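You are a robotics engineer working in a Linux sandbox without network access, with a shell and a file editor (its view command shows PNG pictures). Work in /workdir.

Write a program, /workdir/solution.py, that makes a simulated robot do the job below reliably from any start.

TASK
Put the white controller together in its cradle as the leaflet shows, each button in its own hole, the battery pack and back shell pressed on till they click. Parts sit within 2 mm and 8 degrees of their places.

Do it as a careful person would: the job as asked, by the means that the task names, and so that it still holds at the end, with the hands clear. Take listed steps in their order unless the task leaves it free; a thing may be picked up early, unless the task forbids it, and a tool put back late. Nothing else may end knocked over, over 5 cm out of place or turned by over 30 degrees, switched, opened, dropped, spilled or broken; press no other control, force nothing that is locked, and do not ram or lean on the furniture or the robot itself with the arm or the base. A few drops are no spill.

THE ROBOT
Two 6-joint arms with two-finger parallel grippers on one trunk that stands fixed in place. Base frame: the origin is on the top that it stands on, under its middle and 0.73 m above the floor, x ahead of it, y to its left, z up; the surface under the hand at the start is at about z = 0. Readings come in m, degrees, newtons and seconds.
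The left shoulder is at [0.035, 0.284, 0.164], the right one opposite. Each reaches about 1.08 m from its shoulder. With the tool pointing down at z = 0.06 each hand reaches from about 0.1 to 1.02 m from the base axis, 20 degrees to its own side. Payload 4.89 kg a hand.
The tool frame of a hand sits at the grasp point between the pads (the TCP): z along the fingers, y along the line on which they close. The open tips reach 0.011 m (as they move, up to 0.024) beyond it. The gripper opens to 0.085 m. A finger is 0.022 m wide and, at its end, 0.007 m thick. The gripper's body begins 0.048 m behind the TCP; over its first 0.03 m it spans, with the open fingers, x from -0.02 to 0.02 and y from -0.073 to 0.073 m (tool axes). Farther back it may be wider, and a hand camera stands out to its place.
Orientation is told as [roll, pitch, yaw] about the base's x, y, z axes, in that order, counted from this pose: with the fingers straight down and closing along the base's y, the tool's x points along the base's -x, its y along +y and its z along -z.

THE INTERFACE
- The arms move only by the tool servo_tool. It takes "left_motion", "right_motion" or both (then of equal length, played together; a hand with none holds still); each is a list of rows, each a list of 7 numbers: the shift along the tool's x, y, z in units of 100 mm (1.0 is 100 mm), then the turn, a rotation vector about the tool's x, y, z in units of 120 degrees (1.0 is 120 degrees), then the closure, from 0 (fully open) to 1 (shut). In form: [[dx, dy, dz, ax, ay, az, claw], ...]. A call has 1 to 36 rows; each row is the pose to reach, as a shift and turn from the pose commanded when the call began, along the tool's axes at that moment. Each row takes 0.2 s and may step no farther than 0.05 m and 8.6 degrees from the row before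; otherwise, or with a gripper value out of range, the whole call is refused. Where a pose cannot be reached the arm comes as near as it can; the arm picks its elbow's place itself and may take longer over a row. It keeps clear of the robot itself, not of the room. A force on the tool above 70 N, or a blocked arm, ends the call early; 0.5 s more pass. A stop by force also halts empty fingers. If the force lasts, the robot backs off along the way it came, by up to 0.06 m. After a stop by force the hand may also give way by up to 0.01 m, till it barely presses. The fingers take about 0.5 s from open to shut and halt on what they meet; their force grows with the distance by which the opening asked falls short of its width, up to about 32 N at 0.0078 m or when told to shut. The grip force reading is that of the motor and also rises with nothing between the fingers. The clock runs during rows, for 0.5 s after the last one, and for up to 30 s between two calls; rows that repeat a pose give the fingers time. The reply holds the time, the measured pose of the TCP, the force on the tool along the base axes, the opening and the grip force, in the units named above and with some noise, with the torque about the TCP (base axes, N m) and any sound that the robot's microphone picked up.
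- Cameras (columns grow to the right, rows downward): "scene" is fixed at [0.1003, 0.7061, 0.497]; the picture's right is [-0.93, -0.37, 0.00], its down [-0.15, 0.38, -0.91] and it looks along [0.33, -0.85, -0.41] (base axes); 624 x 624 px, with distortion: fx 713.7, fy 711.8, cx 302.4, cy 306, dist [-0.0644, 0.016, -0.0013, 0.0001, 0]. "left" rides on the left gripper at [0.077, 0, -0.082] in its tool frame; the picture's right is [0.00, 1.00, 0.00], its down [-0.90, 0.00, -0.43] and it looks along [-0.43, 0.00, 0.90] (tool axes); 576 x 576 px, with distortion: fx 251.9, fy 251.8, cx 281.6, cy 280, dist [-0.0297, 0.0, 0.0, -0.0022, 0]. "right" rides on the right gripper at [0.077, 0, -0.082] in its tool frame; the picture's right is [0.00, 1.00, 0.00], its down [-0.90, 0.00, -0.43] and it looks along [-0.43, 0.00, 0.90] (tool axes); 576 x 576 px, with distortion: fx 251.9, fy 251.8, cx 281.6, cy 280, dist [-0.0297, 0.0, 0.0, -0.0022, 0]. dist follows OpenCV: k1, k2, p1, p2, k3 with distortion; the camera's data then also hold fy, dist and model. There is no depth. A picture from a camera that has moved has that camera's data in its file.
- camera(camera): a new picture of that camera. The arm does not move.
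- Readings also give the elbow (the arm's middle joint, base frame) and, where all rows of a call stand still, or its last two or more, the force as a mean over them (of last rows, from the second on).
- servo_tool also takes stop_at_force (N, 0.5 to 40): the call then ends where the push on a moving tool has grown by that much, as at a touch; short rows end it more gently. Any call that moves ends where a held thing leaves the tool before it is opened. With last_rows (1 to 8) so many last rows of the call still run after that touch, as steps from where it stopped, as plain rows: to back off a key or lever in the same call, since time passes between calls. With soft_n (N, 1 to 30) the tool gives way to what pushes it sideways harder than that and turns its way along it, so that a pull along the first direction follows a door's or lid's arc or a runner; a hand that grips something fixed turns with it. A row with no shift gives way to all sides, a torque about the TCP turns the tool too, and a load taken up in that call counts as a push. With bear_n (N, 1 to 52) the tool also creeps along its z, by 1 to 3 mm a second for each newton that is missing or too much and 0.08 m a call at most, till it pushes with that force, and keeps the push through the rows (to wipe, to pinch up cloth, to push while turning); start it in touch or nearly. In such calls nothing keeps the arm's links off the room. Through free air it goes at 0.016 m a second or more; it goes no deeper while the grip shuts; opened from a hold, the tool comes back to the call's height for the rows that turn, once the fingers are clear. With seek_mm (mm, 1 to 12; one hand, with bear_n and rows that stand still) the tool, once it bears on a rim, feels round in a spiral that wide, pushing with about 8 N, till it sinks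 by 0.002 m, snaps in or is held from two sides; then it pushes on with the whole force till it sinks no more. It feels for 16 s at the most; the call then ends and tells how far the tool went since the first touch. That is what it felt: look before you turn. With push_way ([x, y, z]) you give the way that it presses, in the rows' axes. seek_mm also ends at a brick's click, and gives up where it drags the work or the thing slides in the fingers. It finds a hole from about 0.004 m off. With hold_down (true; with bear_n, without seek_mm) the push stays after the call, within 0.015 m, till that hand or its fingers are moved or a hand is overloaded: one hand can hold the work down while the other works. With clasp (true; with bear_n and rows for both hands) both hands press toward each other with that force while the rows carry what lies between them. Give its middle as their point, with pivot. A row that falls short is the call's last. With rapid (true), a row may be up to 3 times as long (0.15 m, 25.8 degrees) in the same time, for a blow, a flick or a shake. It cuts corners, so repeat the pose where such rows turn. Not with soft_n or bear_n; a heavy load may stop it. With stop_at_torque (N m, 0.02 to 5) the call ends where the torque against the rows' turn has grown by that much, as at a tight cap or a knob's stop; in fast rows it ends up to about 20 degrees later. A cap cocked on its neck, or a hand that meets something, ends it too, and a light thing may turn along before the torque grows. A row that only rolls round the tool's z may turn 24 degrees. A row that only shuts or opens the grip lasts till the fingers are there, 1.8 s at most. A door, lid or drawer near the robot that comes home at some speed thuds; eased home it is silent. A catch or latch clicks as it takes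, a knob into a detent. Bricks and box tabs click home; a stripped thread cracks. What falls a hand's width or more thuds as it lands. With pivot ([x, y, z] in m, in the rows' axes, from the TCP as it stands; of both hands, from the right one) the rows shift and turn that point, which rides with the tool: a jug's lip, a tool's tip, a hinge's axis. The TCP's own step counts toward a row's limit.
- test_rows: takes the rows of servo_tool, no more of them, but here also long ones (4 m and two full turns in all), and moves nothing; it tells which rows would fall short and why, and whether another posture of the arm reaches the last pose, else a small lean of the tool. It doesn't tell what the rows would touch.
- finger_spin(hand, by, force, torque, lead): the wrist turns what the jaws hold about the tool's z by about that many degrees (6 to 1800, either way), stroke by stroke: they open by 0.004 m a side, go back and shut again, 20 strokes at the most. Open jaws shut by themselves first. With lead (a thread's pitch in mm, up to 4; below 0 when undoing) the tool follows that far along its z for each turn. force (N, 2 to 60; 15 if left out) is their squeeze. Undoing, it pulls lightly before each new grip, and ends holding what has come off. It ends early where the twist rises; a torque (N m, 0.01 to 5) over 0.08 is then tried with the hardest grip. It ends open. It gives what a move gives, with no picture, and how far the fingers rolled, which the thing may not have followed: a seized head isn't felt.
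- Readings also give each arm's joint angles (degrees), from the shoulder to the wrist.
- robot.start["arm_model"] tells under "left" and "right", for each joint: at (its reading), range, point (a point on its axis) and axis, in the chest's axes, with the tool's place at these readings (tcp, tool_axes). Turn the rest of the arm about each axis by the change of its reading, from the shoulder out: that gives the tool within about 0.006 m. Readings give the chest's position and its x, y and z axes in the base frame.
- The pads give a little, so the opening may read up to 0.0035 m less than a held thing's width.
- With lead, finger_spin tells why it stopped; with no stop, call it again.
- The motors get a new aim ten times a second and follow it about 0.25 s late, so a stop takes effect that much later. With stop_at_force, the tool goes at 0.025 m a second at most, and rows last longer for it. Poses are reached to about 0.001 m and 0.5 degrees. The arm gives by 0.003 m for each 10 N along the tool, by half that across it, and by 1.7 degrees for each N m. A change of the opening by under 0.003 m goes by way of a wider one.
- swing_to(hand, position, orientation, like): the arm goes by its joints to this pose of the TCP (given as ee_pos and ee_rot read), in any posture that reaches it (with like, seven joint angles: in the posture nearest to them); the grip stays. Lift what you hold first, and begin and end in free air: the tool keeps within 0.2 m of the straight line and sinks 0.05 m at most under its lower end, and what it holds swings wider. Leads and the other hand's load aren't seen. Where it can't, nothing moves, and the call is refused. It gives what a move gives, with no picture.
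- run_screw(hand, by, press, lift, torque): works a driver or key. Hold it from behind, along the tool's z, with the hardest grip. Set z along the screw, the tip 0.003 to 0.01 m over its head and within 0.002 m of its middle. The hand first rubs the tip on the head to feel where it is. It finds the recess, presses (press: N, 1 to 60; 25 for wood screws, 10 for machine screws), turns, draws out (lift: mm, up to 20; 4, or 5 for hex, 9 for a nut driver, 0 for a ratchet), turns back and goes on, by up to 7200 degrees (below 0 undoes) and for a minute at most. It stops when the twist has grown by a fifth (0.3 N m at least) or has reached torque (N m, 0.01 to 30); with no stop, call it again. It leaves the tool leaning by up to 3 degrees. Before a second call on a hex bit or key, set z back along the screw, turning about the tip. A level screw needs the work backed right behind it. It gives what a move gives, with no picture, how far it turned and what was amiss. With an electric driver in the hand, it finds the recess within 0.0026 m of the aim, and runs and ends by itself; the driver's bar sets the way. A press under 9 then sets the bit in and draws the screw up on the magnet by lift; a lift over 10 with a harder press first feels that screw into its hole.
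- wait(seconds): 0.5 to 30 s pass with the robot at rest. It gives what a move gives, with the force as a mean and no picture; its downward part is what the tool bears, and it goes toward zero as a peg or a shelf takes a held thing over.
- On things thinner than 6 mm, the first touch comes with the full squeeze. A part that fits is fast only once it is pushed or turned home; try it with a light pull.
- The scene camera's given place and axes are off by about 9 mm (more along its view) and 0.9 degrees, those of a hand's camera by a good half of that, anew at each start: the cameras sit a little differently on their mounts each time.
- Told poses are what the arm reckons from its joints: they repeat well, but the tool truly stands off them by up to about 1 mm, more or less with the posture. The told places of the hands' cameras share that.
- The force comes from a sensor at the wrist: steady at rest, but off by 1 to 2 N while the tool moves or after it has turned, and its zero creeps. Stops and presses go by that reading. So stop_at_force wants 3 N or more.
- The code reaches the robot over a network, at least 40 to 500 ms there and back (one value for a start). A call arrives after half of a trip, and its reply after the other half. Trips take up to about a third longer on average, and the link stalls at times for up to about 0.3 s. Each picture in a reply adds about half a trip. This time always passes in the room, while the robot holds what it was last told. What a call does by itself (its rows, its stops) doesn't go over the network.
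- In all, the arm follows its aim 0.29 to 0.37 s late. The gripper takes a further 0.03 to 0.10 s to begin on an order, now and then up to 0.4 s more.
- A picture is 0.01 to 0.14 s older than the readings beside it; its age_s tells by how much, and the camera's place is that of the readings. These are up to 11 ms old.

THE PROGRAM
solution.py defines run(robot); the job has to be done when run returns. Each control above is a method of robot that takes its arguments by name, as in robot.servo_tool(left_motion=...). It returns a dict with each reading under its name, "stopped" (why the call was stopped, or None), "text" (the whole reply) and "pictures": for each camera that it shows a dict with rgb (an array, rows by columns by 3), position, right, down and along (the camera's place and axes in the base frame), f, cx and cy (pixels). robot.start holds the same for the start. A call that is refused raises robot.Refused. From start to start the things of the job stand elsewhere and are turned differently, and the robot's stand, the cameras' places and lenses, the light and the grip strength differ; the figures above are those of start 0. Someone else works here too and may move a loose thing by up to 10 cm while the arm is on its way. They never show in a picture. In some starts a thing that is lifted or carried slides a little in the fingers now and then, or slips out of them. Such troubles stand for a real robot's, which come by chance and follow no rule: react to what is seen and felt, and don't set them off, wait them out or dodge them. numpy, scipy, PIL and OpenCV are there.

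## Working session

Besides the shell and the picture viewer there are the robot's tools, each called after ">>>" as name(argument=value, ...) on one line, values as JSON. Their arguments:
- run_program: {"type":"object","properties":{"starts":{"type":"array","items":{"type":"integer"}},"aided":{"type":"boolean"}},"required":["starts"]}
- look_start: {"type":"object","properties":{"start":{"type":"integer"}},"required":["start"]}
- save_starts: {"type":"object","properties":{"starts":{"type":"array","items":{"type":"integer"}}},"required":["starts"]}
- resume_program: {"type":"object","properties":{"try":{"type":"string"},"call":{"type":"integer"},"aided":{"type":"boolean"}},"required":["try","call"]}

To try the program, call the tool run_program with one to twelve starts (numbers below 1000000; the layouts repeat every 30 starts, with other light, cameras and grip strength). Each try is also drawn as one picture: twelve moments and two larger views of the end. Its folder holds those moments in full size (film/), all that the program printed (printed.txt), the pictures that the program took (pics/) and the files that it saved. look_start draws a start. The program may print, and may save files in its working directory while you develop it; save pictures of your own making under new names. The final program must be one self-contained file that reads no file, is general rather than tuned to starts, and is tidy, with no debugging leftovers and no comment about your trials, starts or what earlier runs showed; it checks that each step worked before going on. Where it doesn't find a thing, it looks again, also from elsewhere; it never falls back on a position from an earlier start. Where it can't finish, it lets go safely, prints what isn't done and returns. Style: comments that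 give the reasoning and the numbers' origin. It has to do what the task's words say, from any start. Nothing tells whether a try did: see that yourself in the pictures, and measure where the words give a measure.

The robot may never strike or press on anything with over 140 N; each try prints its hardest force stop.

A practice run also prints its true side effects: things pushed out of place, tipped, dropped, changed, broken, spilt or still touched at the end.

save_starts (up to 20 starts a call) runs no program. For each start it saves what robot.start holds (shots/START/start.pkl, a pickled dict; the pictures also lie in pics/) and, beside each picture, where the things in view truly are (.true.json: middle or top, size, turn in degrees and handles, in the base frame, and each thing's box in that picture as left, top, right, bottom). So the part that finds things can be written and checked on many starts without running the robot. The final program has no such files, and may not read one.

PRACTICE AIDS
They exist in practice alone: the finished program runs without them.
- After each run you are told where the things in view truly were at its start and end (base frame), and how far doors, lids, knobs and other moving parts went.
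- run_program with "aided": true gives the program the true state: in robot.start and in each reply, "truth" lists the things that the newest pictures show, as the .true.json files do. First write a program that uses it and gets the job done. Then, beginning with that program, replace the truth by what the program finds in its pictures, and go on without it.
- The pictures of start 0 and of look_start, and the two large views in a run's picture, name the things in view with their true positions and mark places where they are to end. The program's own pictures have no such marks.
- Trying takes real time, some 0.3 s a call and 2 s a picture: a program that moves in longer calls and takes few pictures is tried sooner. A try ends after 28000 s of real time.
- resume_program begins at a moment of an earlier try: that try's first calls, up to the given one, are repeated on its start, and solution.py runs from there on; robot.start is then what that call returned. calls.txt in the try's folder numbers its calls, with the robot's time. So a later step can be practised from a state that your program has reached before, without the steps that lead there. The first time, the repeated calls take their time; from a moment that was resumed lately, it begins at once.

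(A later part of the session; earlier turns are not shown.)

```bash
        top = point_of(pose, kind.solid.middle * (1, 1, 2))
        views = [self.snap(arm)]
        if norm(point_of(arm.other.pose, CAMERA_MOUNT[:3, 3]) - top) < 300:
            views.append(self.snap(arm.other))
        part.pose = pose
        matcher = Matcher(kind, [self.gauged(view) for view in views], self.screens(part))
        fit = matcher.refine(pose, (5, 4, 3, 2.5, 2), springs(3.0, 3.0, 0.1 if kind is CROSS_PAD else 3.0))
        trace('check', kind.name, 'score %.2f doubt %.2f agree %.2f' % (fit.score, fit.doubt, matcher.agreement(fit.pose)), difference(fit.pose @ shift(*kind.solid.middle), pose @ shift(*kind.solid.middle)))
        trace_part('check', kind, fit.pose, self)
        if fit.score > 0.45 and matcher.agreement(fit.pose) > 0.3:
            part.pose = fit.pose
            return True
        return False
E
cat > m8_job.py <<'E'


# ------------------------------------------------------------------------ the job

@dataclass
class Stance:
    """Where a hand stands to take or to let go a part, and how wide its fingers may open there."""

    cost: float
    arm: Arm = None
    tool: np.ndarray = None
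    opening: float = 0.0
    width: float = 0.0


@dataclass
class Site:
    """Poses of a part that are all as good, what stands round them, and how the hand may meet it there."""

    poses: np.ndarray
    relief: Relief
    lean: float = 56.0
    drop: float = 0.0  # how far above them it may be let go
    seat: int = None


class Job:
    # From roomy to tight: the gap beside an open finger, the margin round it, and what that costs.
    FITS = ((6.0, 2.0, 0.0), (3.5, 1.0, 0.8), (2.0, 0.5, 2.5))
    ATTEMPTS = 10

    def __init__(self, robot):
        self.rig = Rig(robot)
        self.space = self.rig.space
        self.bench = Bench(self.rig)

    # Planning

    def stances(self, arm, grip, site, limit=np.inf):
        """The best stance at a site for each of a grip's tool poses."""
        best = [Stance(np.inf)] * len(grip.tools)
        first = site.poses @ grip.tools[0]
        lean = arccos(-first[:, 2, 2])
        costs = (lean / 18) ** 1.5 + 8 * abs(first[:, 2, 1])
        ks = np.flatnonzero((lean < site.lean) & (costs < limit))
        ks = ks[self.space.usable(arm, first[ks])]
        costs[ks] += 0.3 * arm.effort(first[ks])
        for k in ks[np.argsort(costs[ks])]:
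            tools = site.poses[k] @ grip.tools
            for gap, margin, price in self.FITS:
                js = np.flatnonzero([stance.cost > costs[k] + price for stance in best])
                shut, wide = gripper(round(grip.width)), gripper(round(grip.width + 2 * gap))
                raised = np.zeros(len(tools))
                for points, aside, under in ((wide.fingers.corners, margin, 0.7), (wide.finger_points, margin, 0.7),
                                             (shut.finger_points, margin, 0.7), (wide.body_points, 6.0, 3.0)):
                    raised[js] = np.maximum(raised[js], under - site.relief.room(tools[js], points, aside))
                    js = js[raised[js] <= site.drop]
                for j in js:
                    cost = costs[k] + price + 0.8 * raised[j]
                    if cost < best[j].cost:
                        best[j] = Stance(cost, arm, shift(z=raised[j]) @ tools[j], grip.width + 2 * gap, grip.width)
        return best

    def free_places(self, kind, relief):
        """On each half of the work board, a place to stand a part with room for the hand round it."""
        level = (abs(relief.height[::8, ::8] - BOARD_TOP) < 0.1, relief.height[::8, ::8] < BOARD_TOP + 0.1)
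        footing, room = (cv2.distanceTransform(mask.astype(np.uint8), cv2.DIST_L2, 5) * 8 * Relief.CELL for mask in level)
        xy = np.stack(np.indices(room.shape), -1) * 8 * Relief.CELL + Relief.LOW
        for side in (1, -1):
            merit = np.minimum(room - kind.solid.radius, 35) - 0.1 * norm(xy - (0, 190 * side), axis=-1)
            merit[(footing < min(kind.solid.radius + 15, 70)) | (room < kind.solid.radius) | (xy[..., 1] * side < 100)] = -np.inf
            if merit.max() > -np.inf:
                yield xy.reshape(-1, 2)[merit.argmax()]

    def sites(self, part, relief, due):
        """Yields where to take a part, as lists of sites: to a seat, else upright onto the board, else nearer to upright."""
        kind = part.kind
        if due:
            filled = [other.seat for other in self.bench.parts if other.kind is kind]
            yield [Site(T @ kind.alike, relief, 26.0, kind.drop, k) for k, T in enumerate(kind.seats) if k not in filled]
        places = list(self.free_places(kind, relief))
        for rest in [(0, 0), *kind.rests]:
            turned = kind.all_round(*rest, 30) @ shift(*-kind.solid.middle)
            turned = (turned[:, None] @ kind.alike).reshape(-1, 4, 4)
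            height = BOARD_TOP - placed(turned[0], kind.solid.corners)[:, 2].min()
            yield [Site(shift(*place, height) @ turned, relief, drop=0.5 if rest == (0, 0) else 2.0) for place in places]

    def plan(self, part, due):
        """How to take a part so that it can be put where it is best wanted; None if there is no room for the fingers."""
        relief = self.bench.relief(part)
        if relief.room(part.pose[None], part.kind.skin, -1.0) < self.space.fixed.room(part.pose[None], part.kind.skin, -1.0) - 3:
            return None  # another part lies over it
        here = Site(part.pose @ part.kind.alike, relief)
        for sites in self.sites(part, relief, due):
            least, choice = np.inf, None
            for arm, grip in product(sorted(self.rig.arms, key=lambda arm: arm.foreign(part.middle)),
                                     sorted(part.kind.grips, key=lambda grip: grip.tools[0, 2, 2])):
                limit = least - arm.foreign(part.middle) - grip.costs[0]
                takes = self.stances(arm, grip, here, limit)
                limit -= min(take.cost for take in takes) if np.isfinite(limit) else 0
                for site in sites if any(take.arm for take in takes) else ():
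                    for take, put, cost in zip(takes, self.stances(arm, grip, site, limit), grip.costs):
                        if take.cost + put.cost + cost + arm.foreign(part.middle) < least:
                            least, choice = take.cost + put.cost + cost + arm.foreign(part.middle), take
                            trace_plan(take, put, cost, site)
            if choice:
                return choice
        return None

    # Handling

    def take(self, part, stance):
        rig, arm, kind = self.rig, stance.arm, part.kind
        trace_plan()
        if not rig.travel(arm, rig.above(arm, stance.tool, stance.opening), stance.opening, [stance.tool]):
            raise Setback(f"no free way to the {kind.name}")
        # It may have been moved meanwhile.
        matcher = Matcher(kind, [self.bench.snap(arm)], self.bench.screens(part))
        fit = matcher.refine(part.pose, (5, 4, 3, 2), np.diag([0.1, 0.1, 1e4, 1e4, 1e4, 1e4]))
        moved = fit.pose[:2, 3] - part.pose[:2, 3]
        trace('recheck', 'score %.2f agree %.2f' % (fit.score, matcher.agreement(fit.pose)), moved)
        if matcher.agreement(fit.pose) < 0.1:
            part.lose(part.middle)
        if part.pose is None or fit.score < 0.35 or norm(moved) > 2.5:
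            raise Setback(f"the {kind.name} no longer lies as it did")
        short = rig.lower(arm, shift(*moved) @ stance.tool)
        if short > 2.5:
            raise Setback(f"the fingers met something {short:.0f} mm before the {kind.name}")
        rig.fingers(arm, 0)
        trace('shut', arm.gap, stance.width, arm.force)
        if abs(arm.gap - stance.width) > 2.5:
            gap = arm.gap
            rig.fingers(arm, stance.opening)
            raise Setback(f"the fingers shut to {gap:.0f} mm, not on the {kind.name}'s {stance.width:.0f}")
        part.in_hand, part.pose, part.seat, arm.load = inv(arm.pose) @ fit.pose, None, None, part
        rig.rise(arm)

    def best_put(self, arm, sites):
        grip = Grip(arm.gap, inv(arm.load.in_hand)[None], [0.0])
        return min(((self.stances(arm, grip, site)[0], site) for site in sites), key=lambda pair: pair[0].cost,
                   default=(Stance(np.inf), None))

    def deliver(self, arm, due):
        """Puts the held part in its seat if the grip allows it, or else on the work board."""
        rig, part = self.rig, arm.load
        for sites in self.sites(part, self.bench.relief(), due):
            stance, site = self.best_put(arm, sites)
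            for _ in range(3):
                if not stance.arm or not rig.travel(arm, rig.above(arm, stance.tool), then=[stance.tool]):
                    break
                self.bench.measure_held(arm)
                stance, _ = self.best_put(arm, [site])
                if stance.arm and angle_between(stance.tool, arm.pose) < 12:
                    return self.put(stance, site)
        raise Setback(f"there is no way to put the {part.kind.name} down")

    def put(self, stance, site):
        rig, arm, part, kind = self.rig, stance.arm, stance.arm.load, stance.arm.load.kind
        goal = stance.tool
        rig.slide(arm, rig.above(arm, goal))
        if site.seat is not None:
            rig.lower(arm, shift(z=kind.entry + 2) @ goal, 0.0)
            short = rig.lower(arm, goal, kind.entry + 1, 8.0)
            if short > kind.drop + 0.5:
                rig.rise(arm)
                raise Setback(f"the {kind.name} stopped {short:.1f} mm above its seat")
        else:
            rig.lower(arm, goal)
        pose = site.poses[angle_between(site.poses, arm.pose @ part.in_hand).argmin()]
        part.in_hand, part.pose, arm.load = None, pose, None
        rig.fingers(arm, stance.opening)
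        rig.rise(arm)
        if site.seat is not None:
            if kind.clicks:
                self.press(arm, part)
            rig.slide(arm, shift(z=15) @ arm.pose, opening=OPEN)
            if self.bench.check(part, pose, arm):
                self.judge(part)

    def press(self, arm, part):
        """Presses on the middle of a part with the shut fingers."""
        rig = self.rig
        top = point_of(part.pose, (0, 0, part.kind.solid.corners[:, 2].max()))
        tool = levelled(-arm.pose[:3, 2]) @ arm.pose
        tool[:3, 3] = top + (0, 0, tip_reach(0))
        rig.slide(arm, shift(z=12) @ arm.pose)
        rig.slide(arm, shift(z=6) @ tool, opening=0)
        rig.lower(arm, shift(z=-2) @ tool, 6.0, 4.0)
        for force in (8, 14, 20, 28):
            reply = rig.run(arm, [arm.pose] * 5, bear_n=force)
            trace('press', force, arm.force, arm.pose[2, 3] - tool[2, 3], reply['text'])
        rig.slide(arm, shift(z=8) @ tool, 4.0)

    @staticmethod
    def judge(part):
        """Notes in which seat a measured part sits. The task's 2 mm and 8 degrees, less what the pictures may err."""
        misses = [part.kind.apart(part.pose, seat) for seat in part.kind.seats]
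        part.seat = next((k for k, (distance, angle) in enumerate(misses) if distance < 1.5 and angle < 6), None)
        trace('JUDGE', part.kind.name, part.seat, min(misses))

    def advance(self, part):
        """One move towards having a part in its seat."""
        holder = next((arm for arm in self.rig.arms if arm.load), None)
        if holder is None:
            self.bench.measure(part)
            self.judge(part)
            if part.seat is not None:
                return
            chosen, stance = part, self.plan(part, True)
            if stance is None:
                raise Setback(f"there is no room to take the {part.kind.name}")
            self.take(chosen, stance)
            holder = stance.arm
        self.deliver(holder, holder.load is part)

    def recover(self):
        for arm in self.rig.arms:
            if arm.load is not None and arm.gap < 3:
                arm.load.lose(arm.pose[:3, 3])
                arm.load = None
            self.rig.rise(arm)

    def assemble(self):
        self.bench.take_bearings()
        for step in STEPS:
            for part in [part for part in self.bench.parts if part.kind in step]:
                for _ in range(self.ATTEMPTS):
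                    try:
                        trace('=== advance', part.kind.name)
                        self.advance(part)
                    except Setback as setback:
                        trace('!!! SETBACK', setback)
                        self.recover()
                    if part.seat is not None:
                        break
                else:
                    raise Setback(f"the {part.kind.name} is not in place")


def run(robot):
    Job(robot).assemble()
E
python - <<'E'
s=open('m3_move.py').read()
s=s.replace('''        for rest in [None, *arm.other.rests()]:
            if (rest is None or self.go(arm.other, rest)) and self.go(arm, goal, opening, then):
                return
        raise Setback(f"no free way for the {arm.side} arm")
''','''        return any((rest is None or self.go(arm.other, rest)) and self.go(arm, goal, opening, then)
                   for rest in [None, *arm.other.rests()])
''')
open('m3_move.py','w').write(s)
s=open('m2_kin.py').read()
s=s.replace('''    def effort(self''','''    def foreign(self, point):
        """A cost for reaching over to the other arm's side."""
        return float(np.clip(point_of(self.mirror @ self.frame, point)[1] / 60, 0, 4))

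    def effort(self''')
open('m2_kin.py','w').write(s)
s=open('m4_view.py').read()
s=s.replace("from (told tool pose, camera pose, information).","from (gauged view, information).").replace("for _, _, information in sightings]","for _, information in sightings]")
s=s.replace('''        misses = [root @ difference(inv(shell) @ told @ mount, camera)
                  for root, (told, camera, _) in zip(roots, sightings)]''','''        misses = [root @ difference(inv(shell) @ view.told @ mount, view.pose)
                  for root, (view, _) in zip(roots, sightings)]''')
s=s.replace('''    @property
    def eye(self):''','''    def renewed(self):
        """The view, worked out anew after a calibration."""
        self.reckon()
        self.likenesses.clear()
        for name in ("tones", "behind_hands"):
            vars(self).pop(name, None)
        return self

    @property
    def eye(self):''')
s=s.replace('''        low, high = np.percentile(pixels[:, 1], (55, 85))
        whites.append(pixels[(pixels[:, 1] >= low) & (pixels[:, 1] <= high)].mean(0))
    return np.mean(whites, 0)''','''        if len(pixels) > 500:
            low, high = np.percentile(pixels[:, 1], (55, 85))
            whites.append(pixels[(pixels[:, 1] >= low) & (pixels[:, 1] <= high)].mean(0))
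    return np.mean(whites or [views[0].arm.white], 0)''')
open('m4_view.py','w').write(s)
E
cat > x_trace.py <<'E'


import pickle, time, traceback
np.set_printoptions(suppress=True, linewidth=200, precision=2)
_T = dict(t=0, truth=None, n=0, t0=time.time())
def trace(*a):
    with open('log.txt', 'a') as f: print('%4.0f/%4.0f' % (_T['t'], time.time() - _T['t0']), *[('%.2f' % x if isinstance(x, float) else np.array(x) if isinstance(x, (list, tuple)) else x) for x in a], file=f)
def trace_reply(arm, r):
    _T['t'] = r.get('time_s', 0)
    if r['stopped']: trace('  stopped', arm.side, r['stopped'][:90], arm.force)
    for l in r['text'].split('\n'):
        if any(w in l for w in ('sound', 'click', 'thud', 'heard')): trace('  HEARD', l)
def trace_view(v, bench):
    p = dict(_T['pic']); p['rgb'] = cv2.imencode('.png', p['rgb'])[1]; a = v.arm
    with open('views.pkl', 'ab') as f:
        pickle.dump(dict(n=_T['n'], side=a.side, pic=p, told=a.told, gap=a.gap, other=a.other.told, ogap=a.other.gap, truth=_T['truth'], leaflet=bench.space.leaflet,
                         cal={b.side: (b.frame, b.mount, b.white) for b in (a, a.other)}, parts=[(q.pose, q.in_hand, q.seat) for q in bench.parts],
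                         loads={b.side: b.load and bench.parts.index(b.load) for b in (a, a.other)}), f)
    trace('  pic', _T['n'], a.side); _T['n'] += 1
def trace_part(text, kind, pose, bench):
    m = kind.middle(pose); F = inv(bench.rig.arms[0].frame); more = ''
    ts = [t for t in _T['truth'] or [] if t['name'] == kind.name]
    if ts:
        t = min(ts, key=lambda t: norm(point_of(F, np.array(t['centre']) * 1000) - m))
        more = 'TRUE err %s tilt %s yaw %s' % ((m - point_of(F, np.array(t['centre']) * 1000)).round(1), t.get('tilt', 0), t['yaw'])
    trace(text, kind.name, m.round(1), 'tilt %.0f yaw %.0f' % (arccos(pose[2, 2]), np.degrees(np.arctan2(-pose[1, 1], -pose[0, 1]))), more)
def trace_plan(*a):
    if a: _T['plan'] = a; return
    take, put, cost, site = _T['plan']
    trace('plan', take.arm.side, 'w %.0f' % take.width, 'costs %.1f %.1f %.1f' % (take.cost, put.cost, cost), 'open %.0f %.0f' % (take.opening, put.opening), 'lean %.0f %.0f' % (arccos(-take.tool[2, 2]), arccos(-put.tool[2, 2])), 'seat', site.seat)
class _Spy:
    def __init__(s, r): s._r = r
    def __getattr__(s, k): return getattr(s._r, k)
    def camera(s, camera):
        r = s._r.camera(camera=camera); _T['truth'] = r.get('truth'); _T['pic'] = r['pictures'][camera]; return r
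    def test_rows(s, **k):
        r = s._r.test_rows(**k)
        if 'fall short' in r['text']: trace('  test_rows:', list(k), r['text'][:300].replace('\n', ' '))
        return r
_run = run
def run(robot):
    pickle.dump({k: v for k, v in robot.start.items() if k != 'pictures'}, open('start.pkl', 'wb'))
    try: _run(_Spy(robot))
    except Exception: trace(traceback.format_exc()); print(traceback.format_exc()[-300:])
    trace('END')
E
cat > ../dev/build.sh <<'E'
#!/bin/bash
# build.sh        -> dev/sol.py (no traces)   build.sh dev -> solution.py with traces   build.sh final -> solution.py clean
cd /workdir/src; cat m[0-9]*.py | grep -vE '^\s*trace(_[a-z]+)?\(' > /workdir/dev/sol.py
cat m[0-9]*.py x_trace.py > /workdir/dev/solt.py
[ "$1" = dev ] && cp /workdir/dev/solt.py /workdir/solution.py
[ "$1" = final ] && cp /workdir/dev/sol.py /workdir/solution.py
exit 0
E
cd ../dev; ./build.sh; python -c "
import time
from sol import *
for st in STEPS:
  for k in st[-2:]:
    t=time.time(); g=k.grips; print(k.name,len(g),sum(len(x.tools) for x in g),len(k.skin),'%.1f'%(time.time()-t))
t=time.time(); print(len(gripper(20).finger_points),len(gripper(20).body_points),time.time()-t)"
```

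```text
teal button 82 2132 455 0.4
orange button 82 2132 455 0.5
thumb stick 68 1024 1363 1.2
cross pad 150 2030 1195 2.4
shoulder key 178 12120 801 1.3
rumble motor 96 6184 1508 1.2
circuit board 26 856 501 0.2
battery pack 96 9344 738 0.5
back shell 52 1060 2871 2.0
1046 614 0.017171382904052734
```

```bash
cd /workdir/dev; ./build.sh dev; python -m pyflakes ../solution.py 2>&1 | head
```

```text
python3.13: No module named pyflakes
```

>>> run_program(starts=[9,14], aided=true)

```text
start 9: the program ran to its end; ended at 313 s after 188 calls; force stops 0; side effects: gp teal is still touched; picture: runs/010_start9/film.png
truly, at the start (base frame, m): orange button middle [0.401, -0.019, 0.023], turned -103.0 degrees; teal button middle [0.331, 0.124, 0.023], turned 77.0 degrees; pink button middle [0.243, 0.202, 0.023], turned -179.0 degrees; thumb stick middle [0.226, 0.144, 0.028], turned 35.0 degrees; thumb stick middle [0.505, -0.034, 0.014], turned -10.0 degrees; cross pad middle [0.461, 0.076, 0.023], turned -32.0 degrees; rumble motor middle [0.384, 0.14, 0.023], turned -94.0 degrees; rumble motor middle [0.459, 0.173, 0.023], turned -180.0 degrees; shoulder key middle [0.307, 0.042, 0.02], turned -72.0 degrees; shoulder key middle [0.304, -0.412, 0.02], turned 77.0 degrees; circuit board middle [0.447, -0.115, 0.029], turned -90.0 degrees; battery pack middle [0.219, -0.211, 0.019], turned 0.0 degrees; back shell middle [0.421, -0.34, 0.026], turned -47.0 degrees; controller leaflet middle [0.63, -0.115, 0.133], turned -90.0 degrees; front shell middle [0.316, -0.115, 0.041], turned -90.0 degrees; green work board middle [0.355, -0.115, 0.019], turned -90.0 degrees
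truly, at the end (base frame, m): orange button middle [0.401, -0.019, 0.023], turned -103.0 degrees; teal button middle [0.342, -0.056, 0.065], turned 117.0 degrees; purple button middle [0.341, -0.082, 0.036], turned 144.0 degrees; pink button middle [0.328, -0.069, 0.036], turned 167.0 degrees; thumb stick middle [0.226, 0.144, 0.028], turned 35.0 degrees; thumb stick middle [0.505, -0.034, 0.014], turned -10.0 degrees; cross pad middle [0.461, 0.076, 0.023], turned -32.0 degrees; rumble motor middle [0.384, 0.14, 0.023], turned -94.0 degrees; rumble motor middle [0.459, 0.173, 0.023], turned -180.0 degrees; shoulder key middle [0.307, 0.042, 0.02], turned -72.0 degrees; shoulder key middle [0.304, -0.412, 0.02], turned 77.0 degrees; circuit board middle [0.447, -0.115, 0.029], turned -90.0 degrees; battery pack middle [0.219, -0.211, 0.019], turned 0.0 degrees; back shell middle [0.421, -0.34, 0.026], turned -47.0 degrees; front shell middle [0.317, -0.115, 0.041], turned -90.0 degrees; green work board middle [0.355, -0.115, 0.019], turned -90.0 degrees
  try: _run(_Spy(robot))
         ~~~~^^^^^^^^^^^^^
  File "solution.py", line 1891, in run
    Job(robot).assemble()
    ~~~~~~~~~~~~~~~~~~~^^
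  File "solution.py", line 1887, in assemble
    raise Setback(f"the {part.kind.name} is not in place")
<run_path>.Setback: the teal button is not in place

start 14: the program ran to its end; ended at 250 s after 165 calls; force stops 0; side effects: gp teal is still touched; picture: runs/010_start14/film.png
truly, at the start (base frame, m): orange button middle [0.194, 0.281, 0.009], turned -164.0 degrees; teal button middle [0.259, 0.273, 0.023], turned 104.0 degrees; purple button middle [0.418, 0.183, 0.023], turned 132.0 degrees; pink button middle [0.472, 0.254, 0.023], turned 107.0 degrees; thumb stick middle [0.306, 0.198, 0.028], turned -48.0 degrees; thumb stick middle [0.197, 0.207, 0.014], turned -21.0 degrees; cross pad middle [0.181, 0.094, 0.009], turned 162.0 degrees; rumble motor middle [0.268, 0.384, 0.023], turned -15.0 degrees; rumble motor middle [0.384, 0.257, 0.023], turned -22.0 degrees; shoulder key middle [0.477, -0.088, 0.02], turned -90.0 degrees; shoulder key middle [0.221, -0.259, 0.006], turned 50.0 degrees; circuit board middle [0.447, 0.085, 0.029], turned -90.0 degrees; battery pack middle [0.224, -0.005, 0.019], turned 118.0 degrees; back shell middle [0.382, -0.12, 0.026], turned -90.0 degrees; controller leaflet middle [0.616, 0.105, 0.133], turned -90.0 degrees; front shell middle [0.316, 0.085, 0.041], turned -90.0 degrees
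truly, at the end (base frame, m): orange button middle [0.194, 0.281, 0.009], turned -164.0 degrees; teal button middle [0.342, 0.145, 0.067], turned 5.0 degrees; purple button middle [0.341, 0.118, 0.036], turned 76.0 degrees; pink button middle [0.328, 0.131, 0.036], turned 82.0 degrees; thumb stick middle [0.306, 0.198, 0.028], turned -48.0 degrees; thumb stick middle [0.197, 0.207, 0.014], turned -21.0 degrees; cross pad middle [0.181, 0.094, 0.009], turned 162.0 degrees; rumble motor middle [0.268, 0.384, 0.023], turned -15.0 degrees; rumble motor middle [0.384, 0.257, 0.023], turned -22.0 degrees; shoulder key middle [0.477, -0.088, 0.02], turned -90.0 degrees; shoulder key middle [0.221, -0.259, 0.006], turned 50.0 degrees; circuit board middle [0.447, 0.085, 0.029], turned -90.0 degrees; battery pack middle [0.224, -0.005, 0.019], turned 118.0 degrees; back shell middle [0.382, -0.12, 0.026], turned -90.0 degrees; front shell middle [0.316, 0.085, 0.041], turned -90.0 degrees; green work board middle [0.355, 0.085, 0.019], turned -90.0 degrees
  try: _run(_Spy(robot))
         ~~~~^^^^^^^^^^^^^
  File "solution.py", line 1891, in run
    Job(robot).assemble()
    ~~~~~~~~~~~~~~~~~~~^^
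  File "solution.py", line 1887, in assemble
    raise Setback(f"the {part.kind.name} is not in place")
<run_path>.Setback: the teal button is not in place
```

```bash
cd /workdir; ls runs | tail; cat runs/010_start9/log.txt | head -150
```

```text
009_start0
009_start1
009_start10
009_start11
009_start13
009_start16
009_start3
009_start4
010_start14
010_start9
  10/  11   pic 0 left
  10/  13   pic 1 right
  16/  21   pic 2 left
  16/  22 calib left 0.99 0.38 [ 332.6  -116.45   -0.43]
  20/  26   pic 3 left
  20/  26 calib left 0.92 0.49 [ 329.61 -115.38   -0.46]
  24/  32   pic 4 left
  24/  32 calib left 0.95 0.68 [ 329.97 -115.18   -0.13]
  28/  38   pic 5 left
  28/  38 calib left 0.95 0.68 [ 330.01 -115.03    0.3 ]
  38/  49   pic 6 right
  38/  49 calib right 0.99 0.25 [ 330.32 -115.25    0.31]
  41/  53   pic 7 right
  41/  53 calib right 0.87 0.61 [ 329.77 -115.08    0.1 ]
  44/  57   pic 8 right
  44/  57 calib right 0.92 0.59 [ 330.23 -115.03   -0.01]
  48/  62   pic 9 right
  48/  63 calib right 0.86 0.72 [ 330.06 -115.1    -0.18]
  52/  67   pic 10 right
  54/  71   pic 11 right
  57/  75   pic 12 right
  60/  79   pic 13 right
  63/  83   pic 14 left
  66/  87   pic 15 left
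  68/  90   pic 16 left
  70/  94   pic 17 left
  70/  95 identified 0.84 back shell [  90.6 -225.    26.1] tilt 0 yaw -47 TRUE err [-1.  -0.3  0.4] tilt 0 yaw -47.0
  70/  96 identified 0.88 circuit board [116.7  -0.4  28.4] tilt 0 yaw -90 TRUE err [-0.3 -0.7 -0.3] tilt 0 yaw -90.0
  70/ 104 identified 0.99 shoulder key [ -26. -297.   21.] tilt 0 yaw 77 TRUE err [-0.8  0.   1.3] tilt 0 yaw 77.0
  70/ 104 identified 0.87 shoulder key [-22.  156.9  22.5] tilt 170 yaw 108 TRUE err [ 1.4 -0.1  2.8] tilt 0 yaw -72.0
  70/ 109 identified 0.92 pink button [-87.9 316.   21.8] tilt 0 yaw -77 TRUE err [-0.  -0.8 -0.9] tilt 0 yaw -179.0
  70/ 109 identified 0.75 orange button [70.4 95.8 22.1] tilt 0 yaw -99 TRUE err [-0.3 -0.4 -0.6] tilt 0 yaw -103.0
  70/ 109 identified 0.71 teal button [  1.  238.7  22.3] tilt 0 yaw -110 TRUE err [ 0.6 -0.3 -0.4] tilt 0 yaw 77.0
  70/ 109 identified 0.71 purple button [-123.7  -18.     9.4] tilt 0 yaw -104 TRUE err [0.2 0.3 0.7] tilt 0 yaw 29.0
  70/ 123 identified 1.24 battery pack [-111.2  -95.7   19.3] tilt 1 yaw 180 TRUE err [-0.4  0.5  0.6] tilt 0 yaw 0.0
  70/ 123 identified 0.87 cross pad [131.3 190.9  23.5] tilt 0 yaw -3 TRUE err [ 0.8 -0.5  0.8] tilt 0 yaw -32.0
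  70/ 123 identified 0.71 thumb stick [-104.8  257.8   27.1] tilt 0 yaw -89 TRUE err [-0.1 -1.  -0.6] tilt 0 yaw 35.0
  70/ 123 identified 0.54 rumble motor [ 53.8 254.4  22.2] tilt 0 yaw -94 TRUE err [ 0.5 -0.7 -0.5] tilt 0 yaw -94.0
  70/ 123 identified 0.43 rumble motor [128.8 287.7  23.2] tilt 0 yaw -0 TRUE err [ 0.5 -0.7  0.5] tilt 0 yaw -180.0
  70/ 123 identified 0.41 thumb stick [174.6  80.5  13.9] tilt 3 yaw -43 TRUE err [-0.2 -1.   0.2] tilt 0 yaw -10.0
  70/ 123 === advance pink button
 104/ 146   pic 18 left
 108/ 151   pic 19 left
 108/ 152 measured 2 score 0.89 rival 0.36 agree 1.00 pink button [-87.7 316.6  22.8] tilt 0 yaw -87 TRUE err [ 0.2 -0.2  0.1] tilt 0 yaw -179.0
 108/ 152 JUDGE pink button None [284.12   0.  ]
 108/ 152 plan left w 12 costs 0.3 0.5 0.3 open 24 24 lean 0 0 seat 0
 112/ 157   pic 20 left
 112/ 157 recheck score 0.76 agree 1.00 [0.06 0.5 ]
 115/ 159 lower [-0.43  0.19 -0.92  0.02 -0.22 -0.16] [ 0.5 -0.6 -0.1]
 116/ 161 shut 12.50 12.40 [ 0.  -0.5 -0.3]
 122/ 169   pic 21 left
 132/ 182   pic 22 right
 132/ 182 gauged left 0.99 [-0.16 -0.    0.14]
 132/ 182 gauged right 0.93 [-0.07 -0.   -0.18]
 132/ 182 held pink button [0.82 0.82] doubt 0.47 moved [-0.57  0.51  0.44 -0.03  1.86  0.  ] gap 12.5
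 132/ 182 held pink button [-3.1 45.7 64.2] tilt 2 yaw -105 TRUE err [ 0.   0.7 -0.5] tilt 2 yaw 166.0
 136/ 185 lower [ 0.08 -0.11  0.09 -0.25 -0.46 -0.29] [ 0.1  0.  -0.3]
 138/ 189   stopped left stopped in row 8 (left hand): the force on the tool changed by as much as was asked; the c [-0.2  0.2  0.7]
 138/ 189 lower [ 0.28 -0.41  7.59 -0.02  0.23  0.23] [-0.2  0.2  0.7]
 140/ 191 !!! SETBACK the pink button stopped 7.6 mm above its seat
 140/ 191 === advance pink button
 142/ 194   pic 23 left
 144/ 198   pic 24 right
 144/ 198 gauged left 0.99 [-0.23 -0.3   0.13]
 144/ 198 gauged right 0.93 [-0.48  0.21  0.07]
 144/ 198 held pink button [0.84 0.84] doubt 0.48 moved [ 0.2  -0.07 -0.1  -0.06  1.12  0.  ] gap 12.5
 144/ 198 held pink button [-1.7 45.5 64.2] tilt 1 yaw -105 TRUE err [-0.6  0.5 -0.5] tilt 3 yaw 166.0
 148/ 202 lower [ 0.29  0.52  0.11  0.03 -0.01 -0.28] [-0.7  0.2  0.2]
 151/ 206 lower [-0.21 -0.58  0.71  0.03 -0.01  0.22] [ 0.   0.  -0.2]
 155/ 212   pic 25 left
 155/ 213   pic 26 right
 155/ 213 gauged left 0.99 [-0.32  0.33  0.18]
 155/ 213 gauged right 0.93 [-0.33  0.62  0.2 ]
 155/ 213 check pink button score 0.90 doubt 0.49 agree 1.00 [ 0.29 -0.02  0.58 -1.82 -0.67  0.26]
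 155/ 213 check pink button [-1.7 46.  35.9] tilt 2 yaw -105 TRUE err [0.4 1.  0.2] tilt 1 yaw 167.0
 155/ 213 JUDGE pink button 0 [0.65 1.94]
 155/ 213 === advance purple button
 162/ 219   pic 27 right
 167/ 224   pic 28 right
 167/ 224 measured 2 score 0.76 rival 0.36 agree 0.95 purple button [-123.8  -17.6    8.9] tilt 0 yaw -86 TRUE err [0.2 0.6 0.2] tilt 0 yaw 29.0
 167/ 224 JUDGE purple button None [146.4   0. ]
 167/ 226 plan right w 12 costs 0.3 1.0 2.0 open 24 24 lean 0 0 seat 0
 172/ 231   pic 29 right
 172/ 231 recheck score 0.72 agree 0.91 [-0.25 -0.  ]
 175/ 233 lower [ 0.46 -0.16 -0.08 -0.4  -0.03  0.14] [-0.2  0.1  0.2]
 177/ 234 shut 12.00 12.40 [-0.2  0.1  0.5]
 183/ 242   pic 30 right
 186/ 247   pic 31 left
 186/ 248 gauged right 1.00 [-0.15  0.36 -0.04]
 186/ 248 gauged left 0.92 [0.27 1.04 0.32]
 186/ 248 held purple button [0.89 0.89] doubt 0.17 moved [-0.28 -0.15 -0.24 -0.05 -0.59  0.  ] gap 12.0
 186/ 248 held purple button [11.5 33.1 65. ] tilt 1 yaw 15 TRUE err [-0.4  0.   0.3] tilt 0 yaw 130.0
 189/ 251   pic 32 right
 190/ 253   pic 33 left
 190/ 254 gauged right 0.99 [-0.27  0.14 -0.09]
 190/ 254 gauged left 0.91 [0.2  1.08 0.37]
 190/ 254 held purple button [0.91 0.91] doubt 0.17 moved [ 0.36  0.07  0.05 -0.07 -0.32 -0.  ] gap 12.0
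 190/ 254 held purple button [11.4 33.6 64. ] tilt 0 yaw 30 TRUE err [-0.5  0.5  0.3] tilt 1 yaw 144.0
 194/ 257 lower [-0.14 -0.25 -0.7   0.27 -0.05  0.22] [0.3 0.4 0.3]
 197/ 262   stopped right stopped in row 11 (right hand): the force on the tool changed by as much as was asked; the [ 0.1 -0.2  0.2]
 197/ 262 lower [-0.14 -0.15  0.7   0.27 -0.05 -0.28] [ 0.1 -0.2  0.2]
 201/ 267   pic 34 right
 201/ 268   pic 35 left
 201/ 269 gauged right 0.99 [-0.25  0.06 -0.17]
 201/ 269 gauged left 0.91 [0.23 0.78 0.41]
 201/ 269 check purple button score 0.81 doubt 0.23 agree 0.95 [ 0.2   0.27  0.48  1.18  0.02 -0.31]
 201/ 269 check purple button [11.2 33.3 35.8] tilt 1 yaw 30 TRUE err [0.3 0.2 0.1] tilt 1 yaw 144.0
 201/ 269 JUDGE purple button 0 [0.58 1.18]
 201/ 269 === advance teal button
 204/ 272   pic 36 left
 208/ 276   pic 37 left
 208/ 277 measured 2 score 0.79 rival 0.36 agree 1.00 teal button [  0.6 238.9  22.8] tilt 0 yaw -80 TRUE err [ 0.2 -0.1  0.1] tilt 0 yaw 77.0
 208/ 277 JUDGE teal button None [180.68   0.  ]
 208/ 278 plan left w 12 costs 1.1 4.9 1.1 open 24 19 lean 15 15 seat 0
 212/ 282   pic 38 left
 212/ 282 recheck score 0.70 agree 1.00 [ 0.29 -0.08]
 216/ 284 lower [-0.04  0.16 -0.56 -0.34  0.06  0.1 ] [-0.1 -0.4 -0.6]
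 217/ 285 shut 12.50 12.40 [-0.1 -0.7 -0.6]
 225/ 297   pic 39 left
 229/ 302   pic 40 right
 229/ 302 gauged left 0.97 [-0.54 -0.    0.22]
 229/ 302 gauged right 0.93 [-0.33  0.31  0.01]
 229/ 302 held teal button [0.87 0.87] doubt 0.40 moved [ 0.15  0.34 -0.32 -0.04 -0.27 -0.01] gap 12.5
 229/ 302 held teal button [10.7 59.1 64. ] tilt 1 yaw -30 TRUE err [-0.1  0.1  0.3] tilt 2 yaw 127.0
 232/ 306   pic 41 left
 235/ 310   pic 42 right
 235/ 311 held teal button [0.89 0.89] doubt 0.36 moved [-0.01 -0.38 -0.3   0.01 -1.35 -0.  ] gap 12.5
 235/ 311 held teal button [ -6.1 251.5  64.5] tilt 1 yaw -45 TRUE err [0.5 0.5 0.8] tilt 1 yaw 112.0
 240/ 315   stopped left stopped in row 12 (left hand): the force on the tool changed by as much as was asked; the  [-0.1  0.3  0. ]
 240/ 315 lower [ 0.2   0.81  0.63 -0.    0.15  0.  ] [-0.1  0.3  0. ]
 243/ 319 === advance teal button
 249/ 325   pic 43 left
 253/ 330   pic 44 left
 253/ 330 measured 2 score 0.88 rival 0.38 agree 1.00 teal button [ -6.1 252.4  22.8] tilt 0 yaw -99 TRUE err [ 0.5 -0.6  0.1] tilt 0 yaw 112.0
 253/ 330 JUDGE teal button None [194.58   0.  ]
 253/ 331 plan left w 12 costs 0.9 5.0 1.1 open 24 19 lean 15 15 seat 0
 256/ 334   pic 45 left
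 256/ 335 recheck score 0.92 agree 1.00 [ 0.31 -0.45]
 260/ 337 lower [ 0.24  0.37 -0.83  0.08  0.18  0.17] [-0.1 -0.1 -0.4]
 261/ 338 shut 12.00 12.40 [-0.9  0.4 -0.8]
 264/ 344   pic 46 left
 268/ 350   pic 47 right
 268/ 350 held teal button [0.79 0.79] doubt 0.17 moved [ 0.08  0.17 -0.18  0.06  2.14 -0.01] gap 12.0
 268/ 350 held teal button [ -6.3 252.5  64.4] tilt 2 yaw -105 TRUE err [ 0.4 -0.5 -0.3] tilt 2 yaw 106.0
 273/ 355 lower [ 0.01 -0.31  0.54  0.08  0.46  0.05] [0.1 0.6 0. ]
 276/ 357 === advance teal button
 278/ 360   pic 48 left
 282/ 365   pic 49 left
 282/ 365 measured 2 score 0.84 rival 0.42 agree 1.00 teal button [ -6.2 251.8  22.7] tilt 0 yaw -86 TRUE err [ 0.5 -0.2  0. ] tilt 0 yaw 106.0
 282/ 365 JUDGE teal button None [193.97   0.  ]
```

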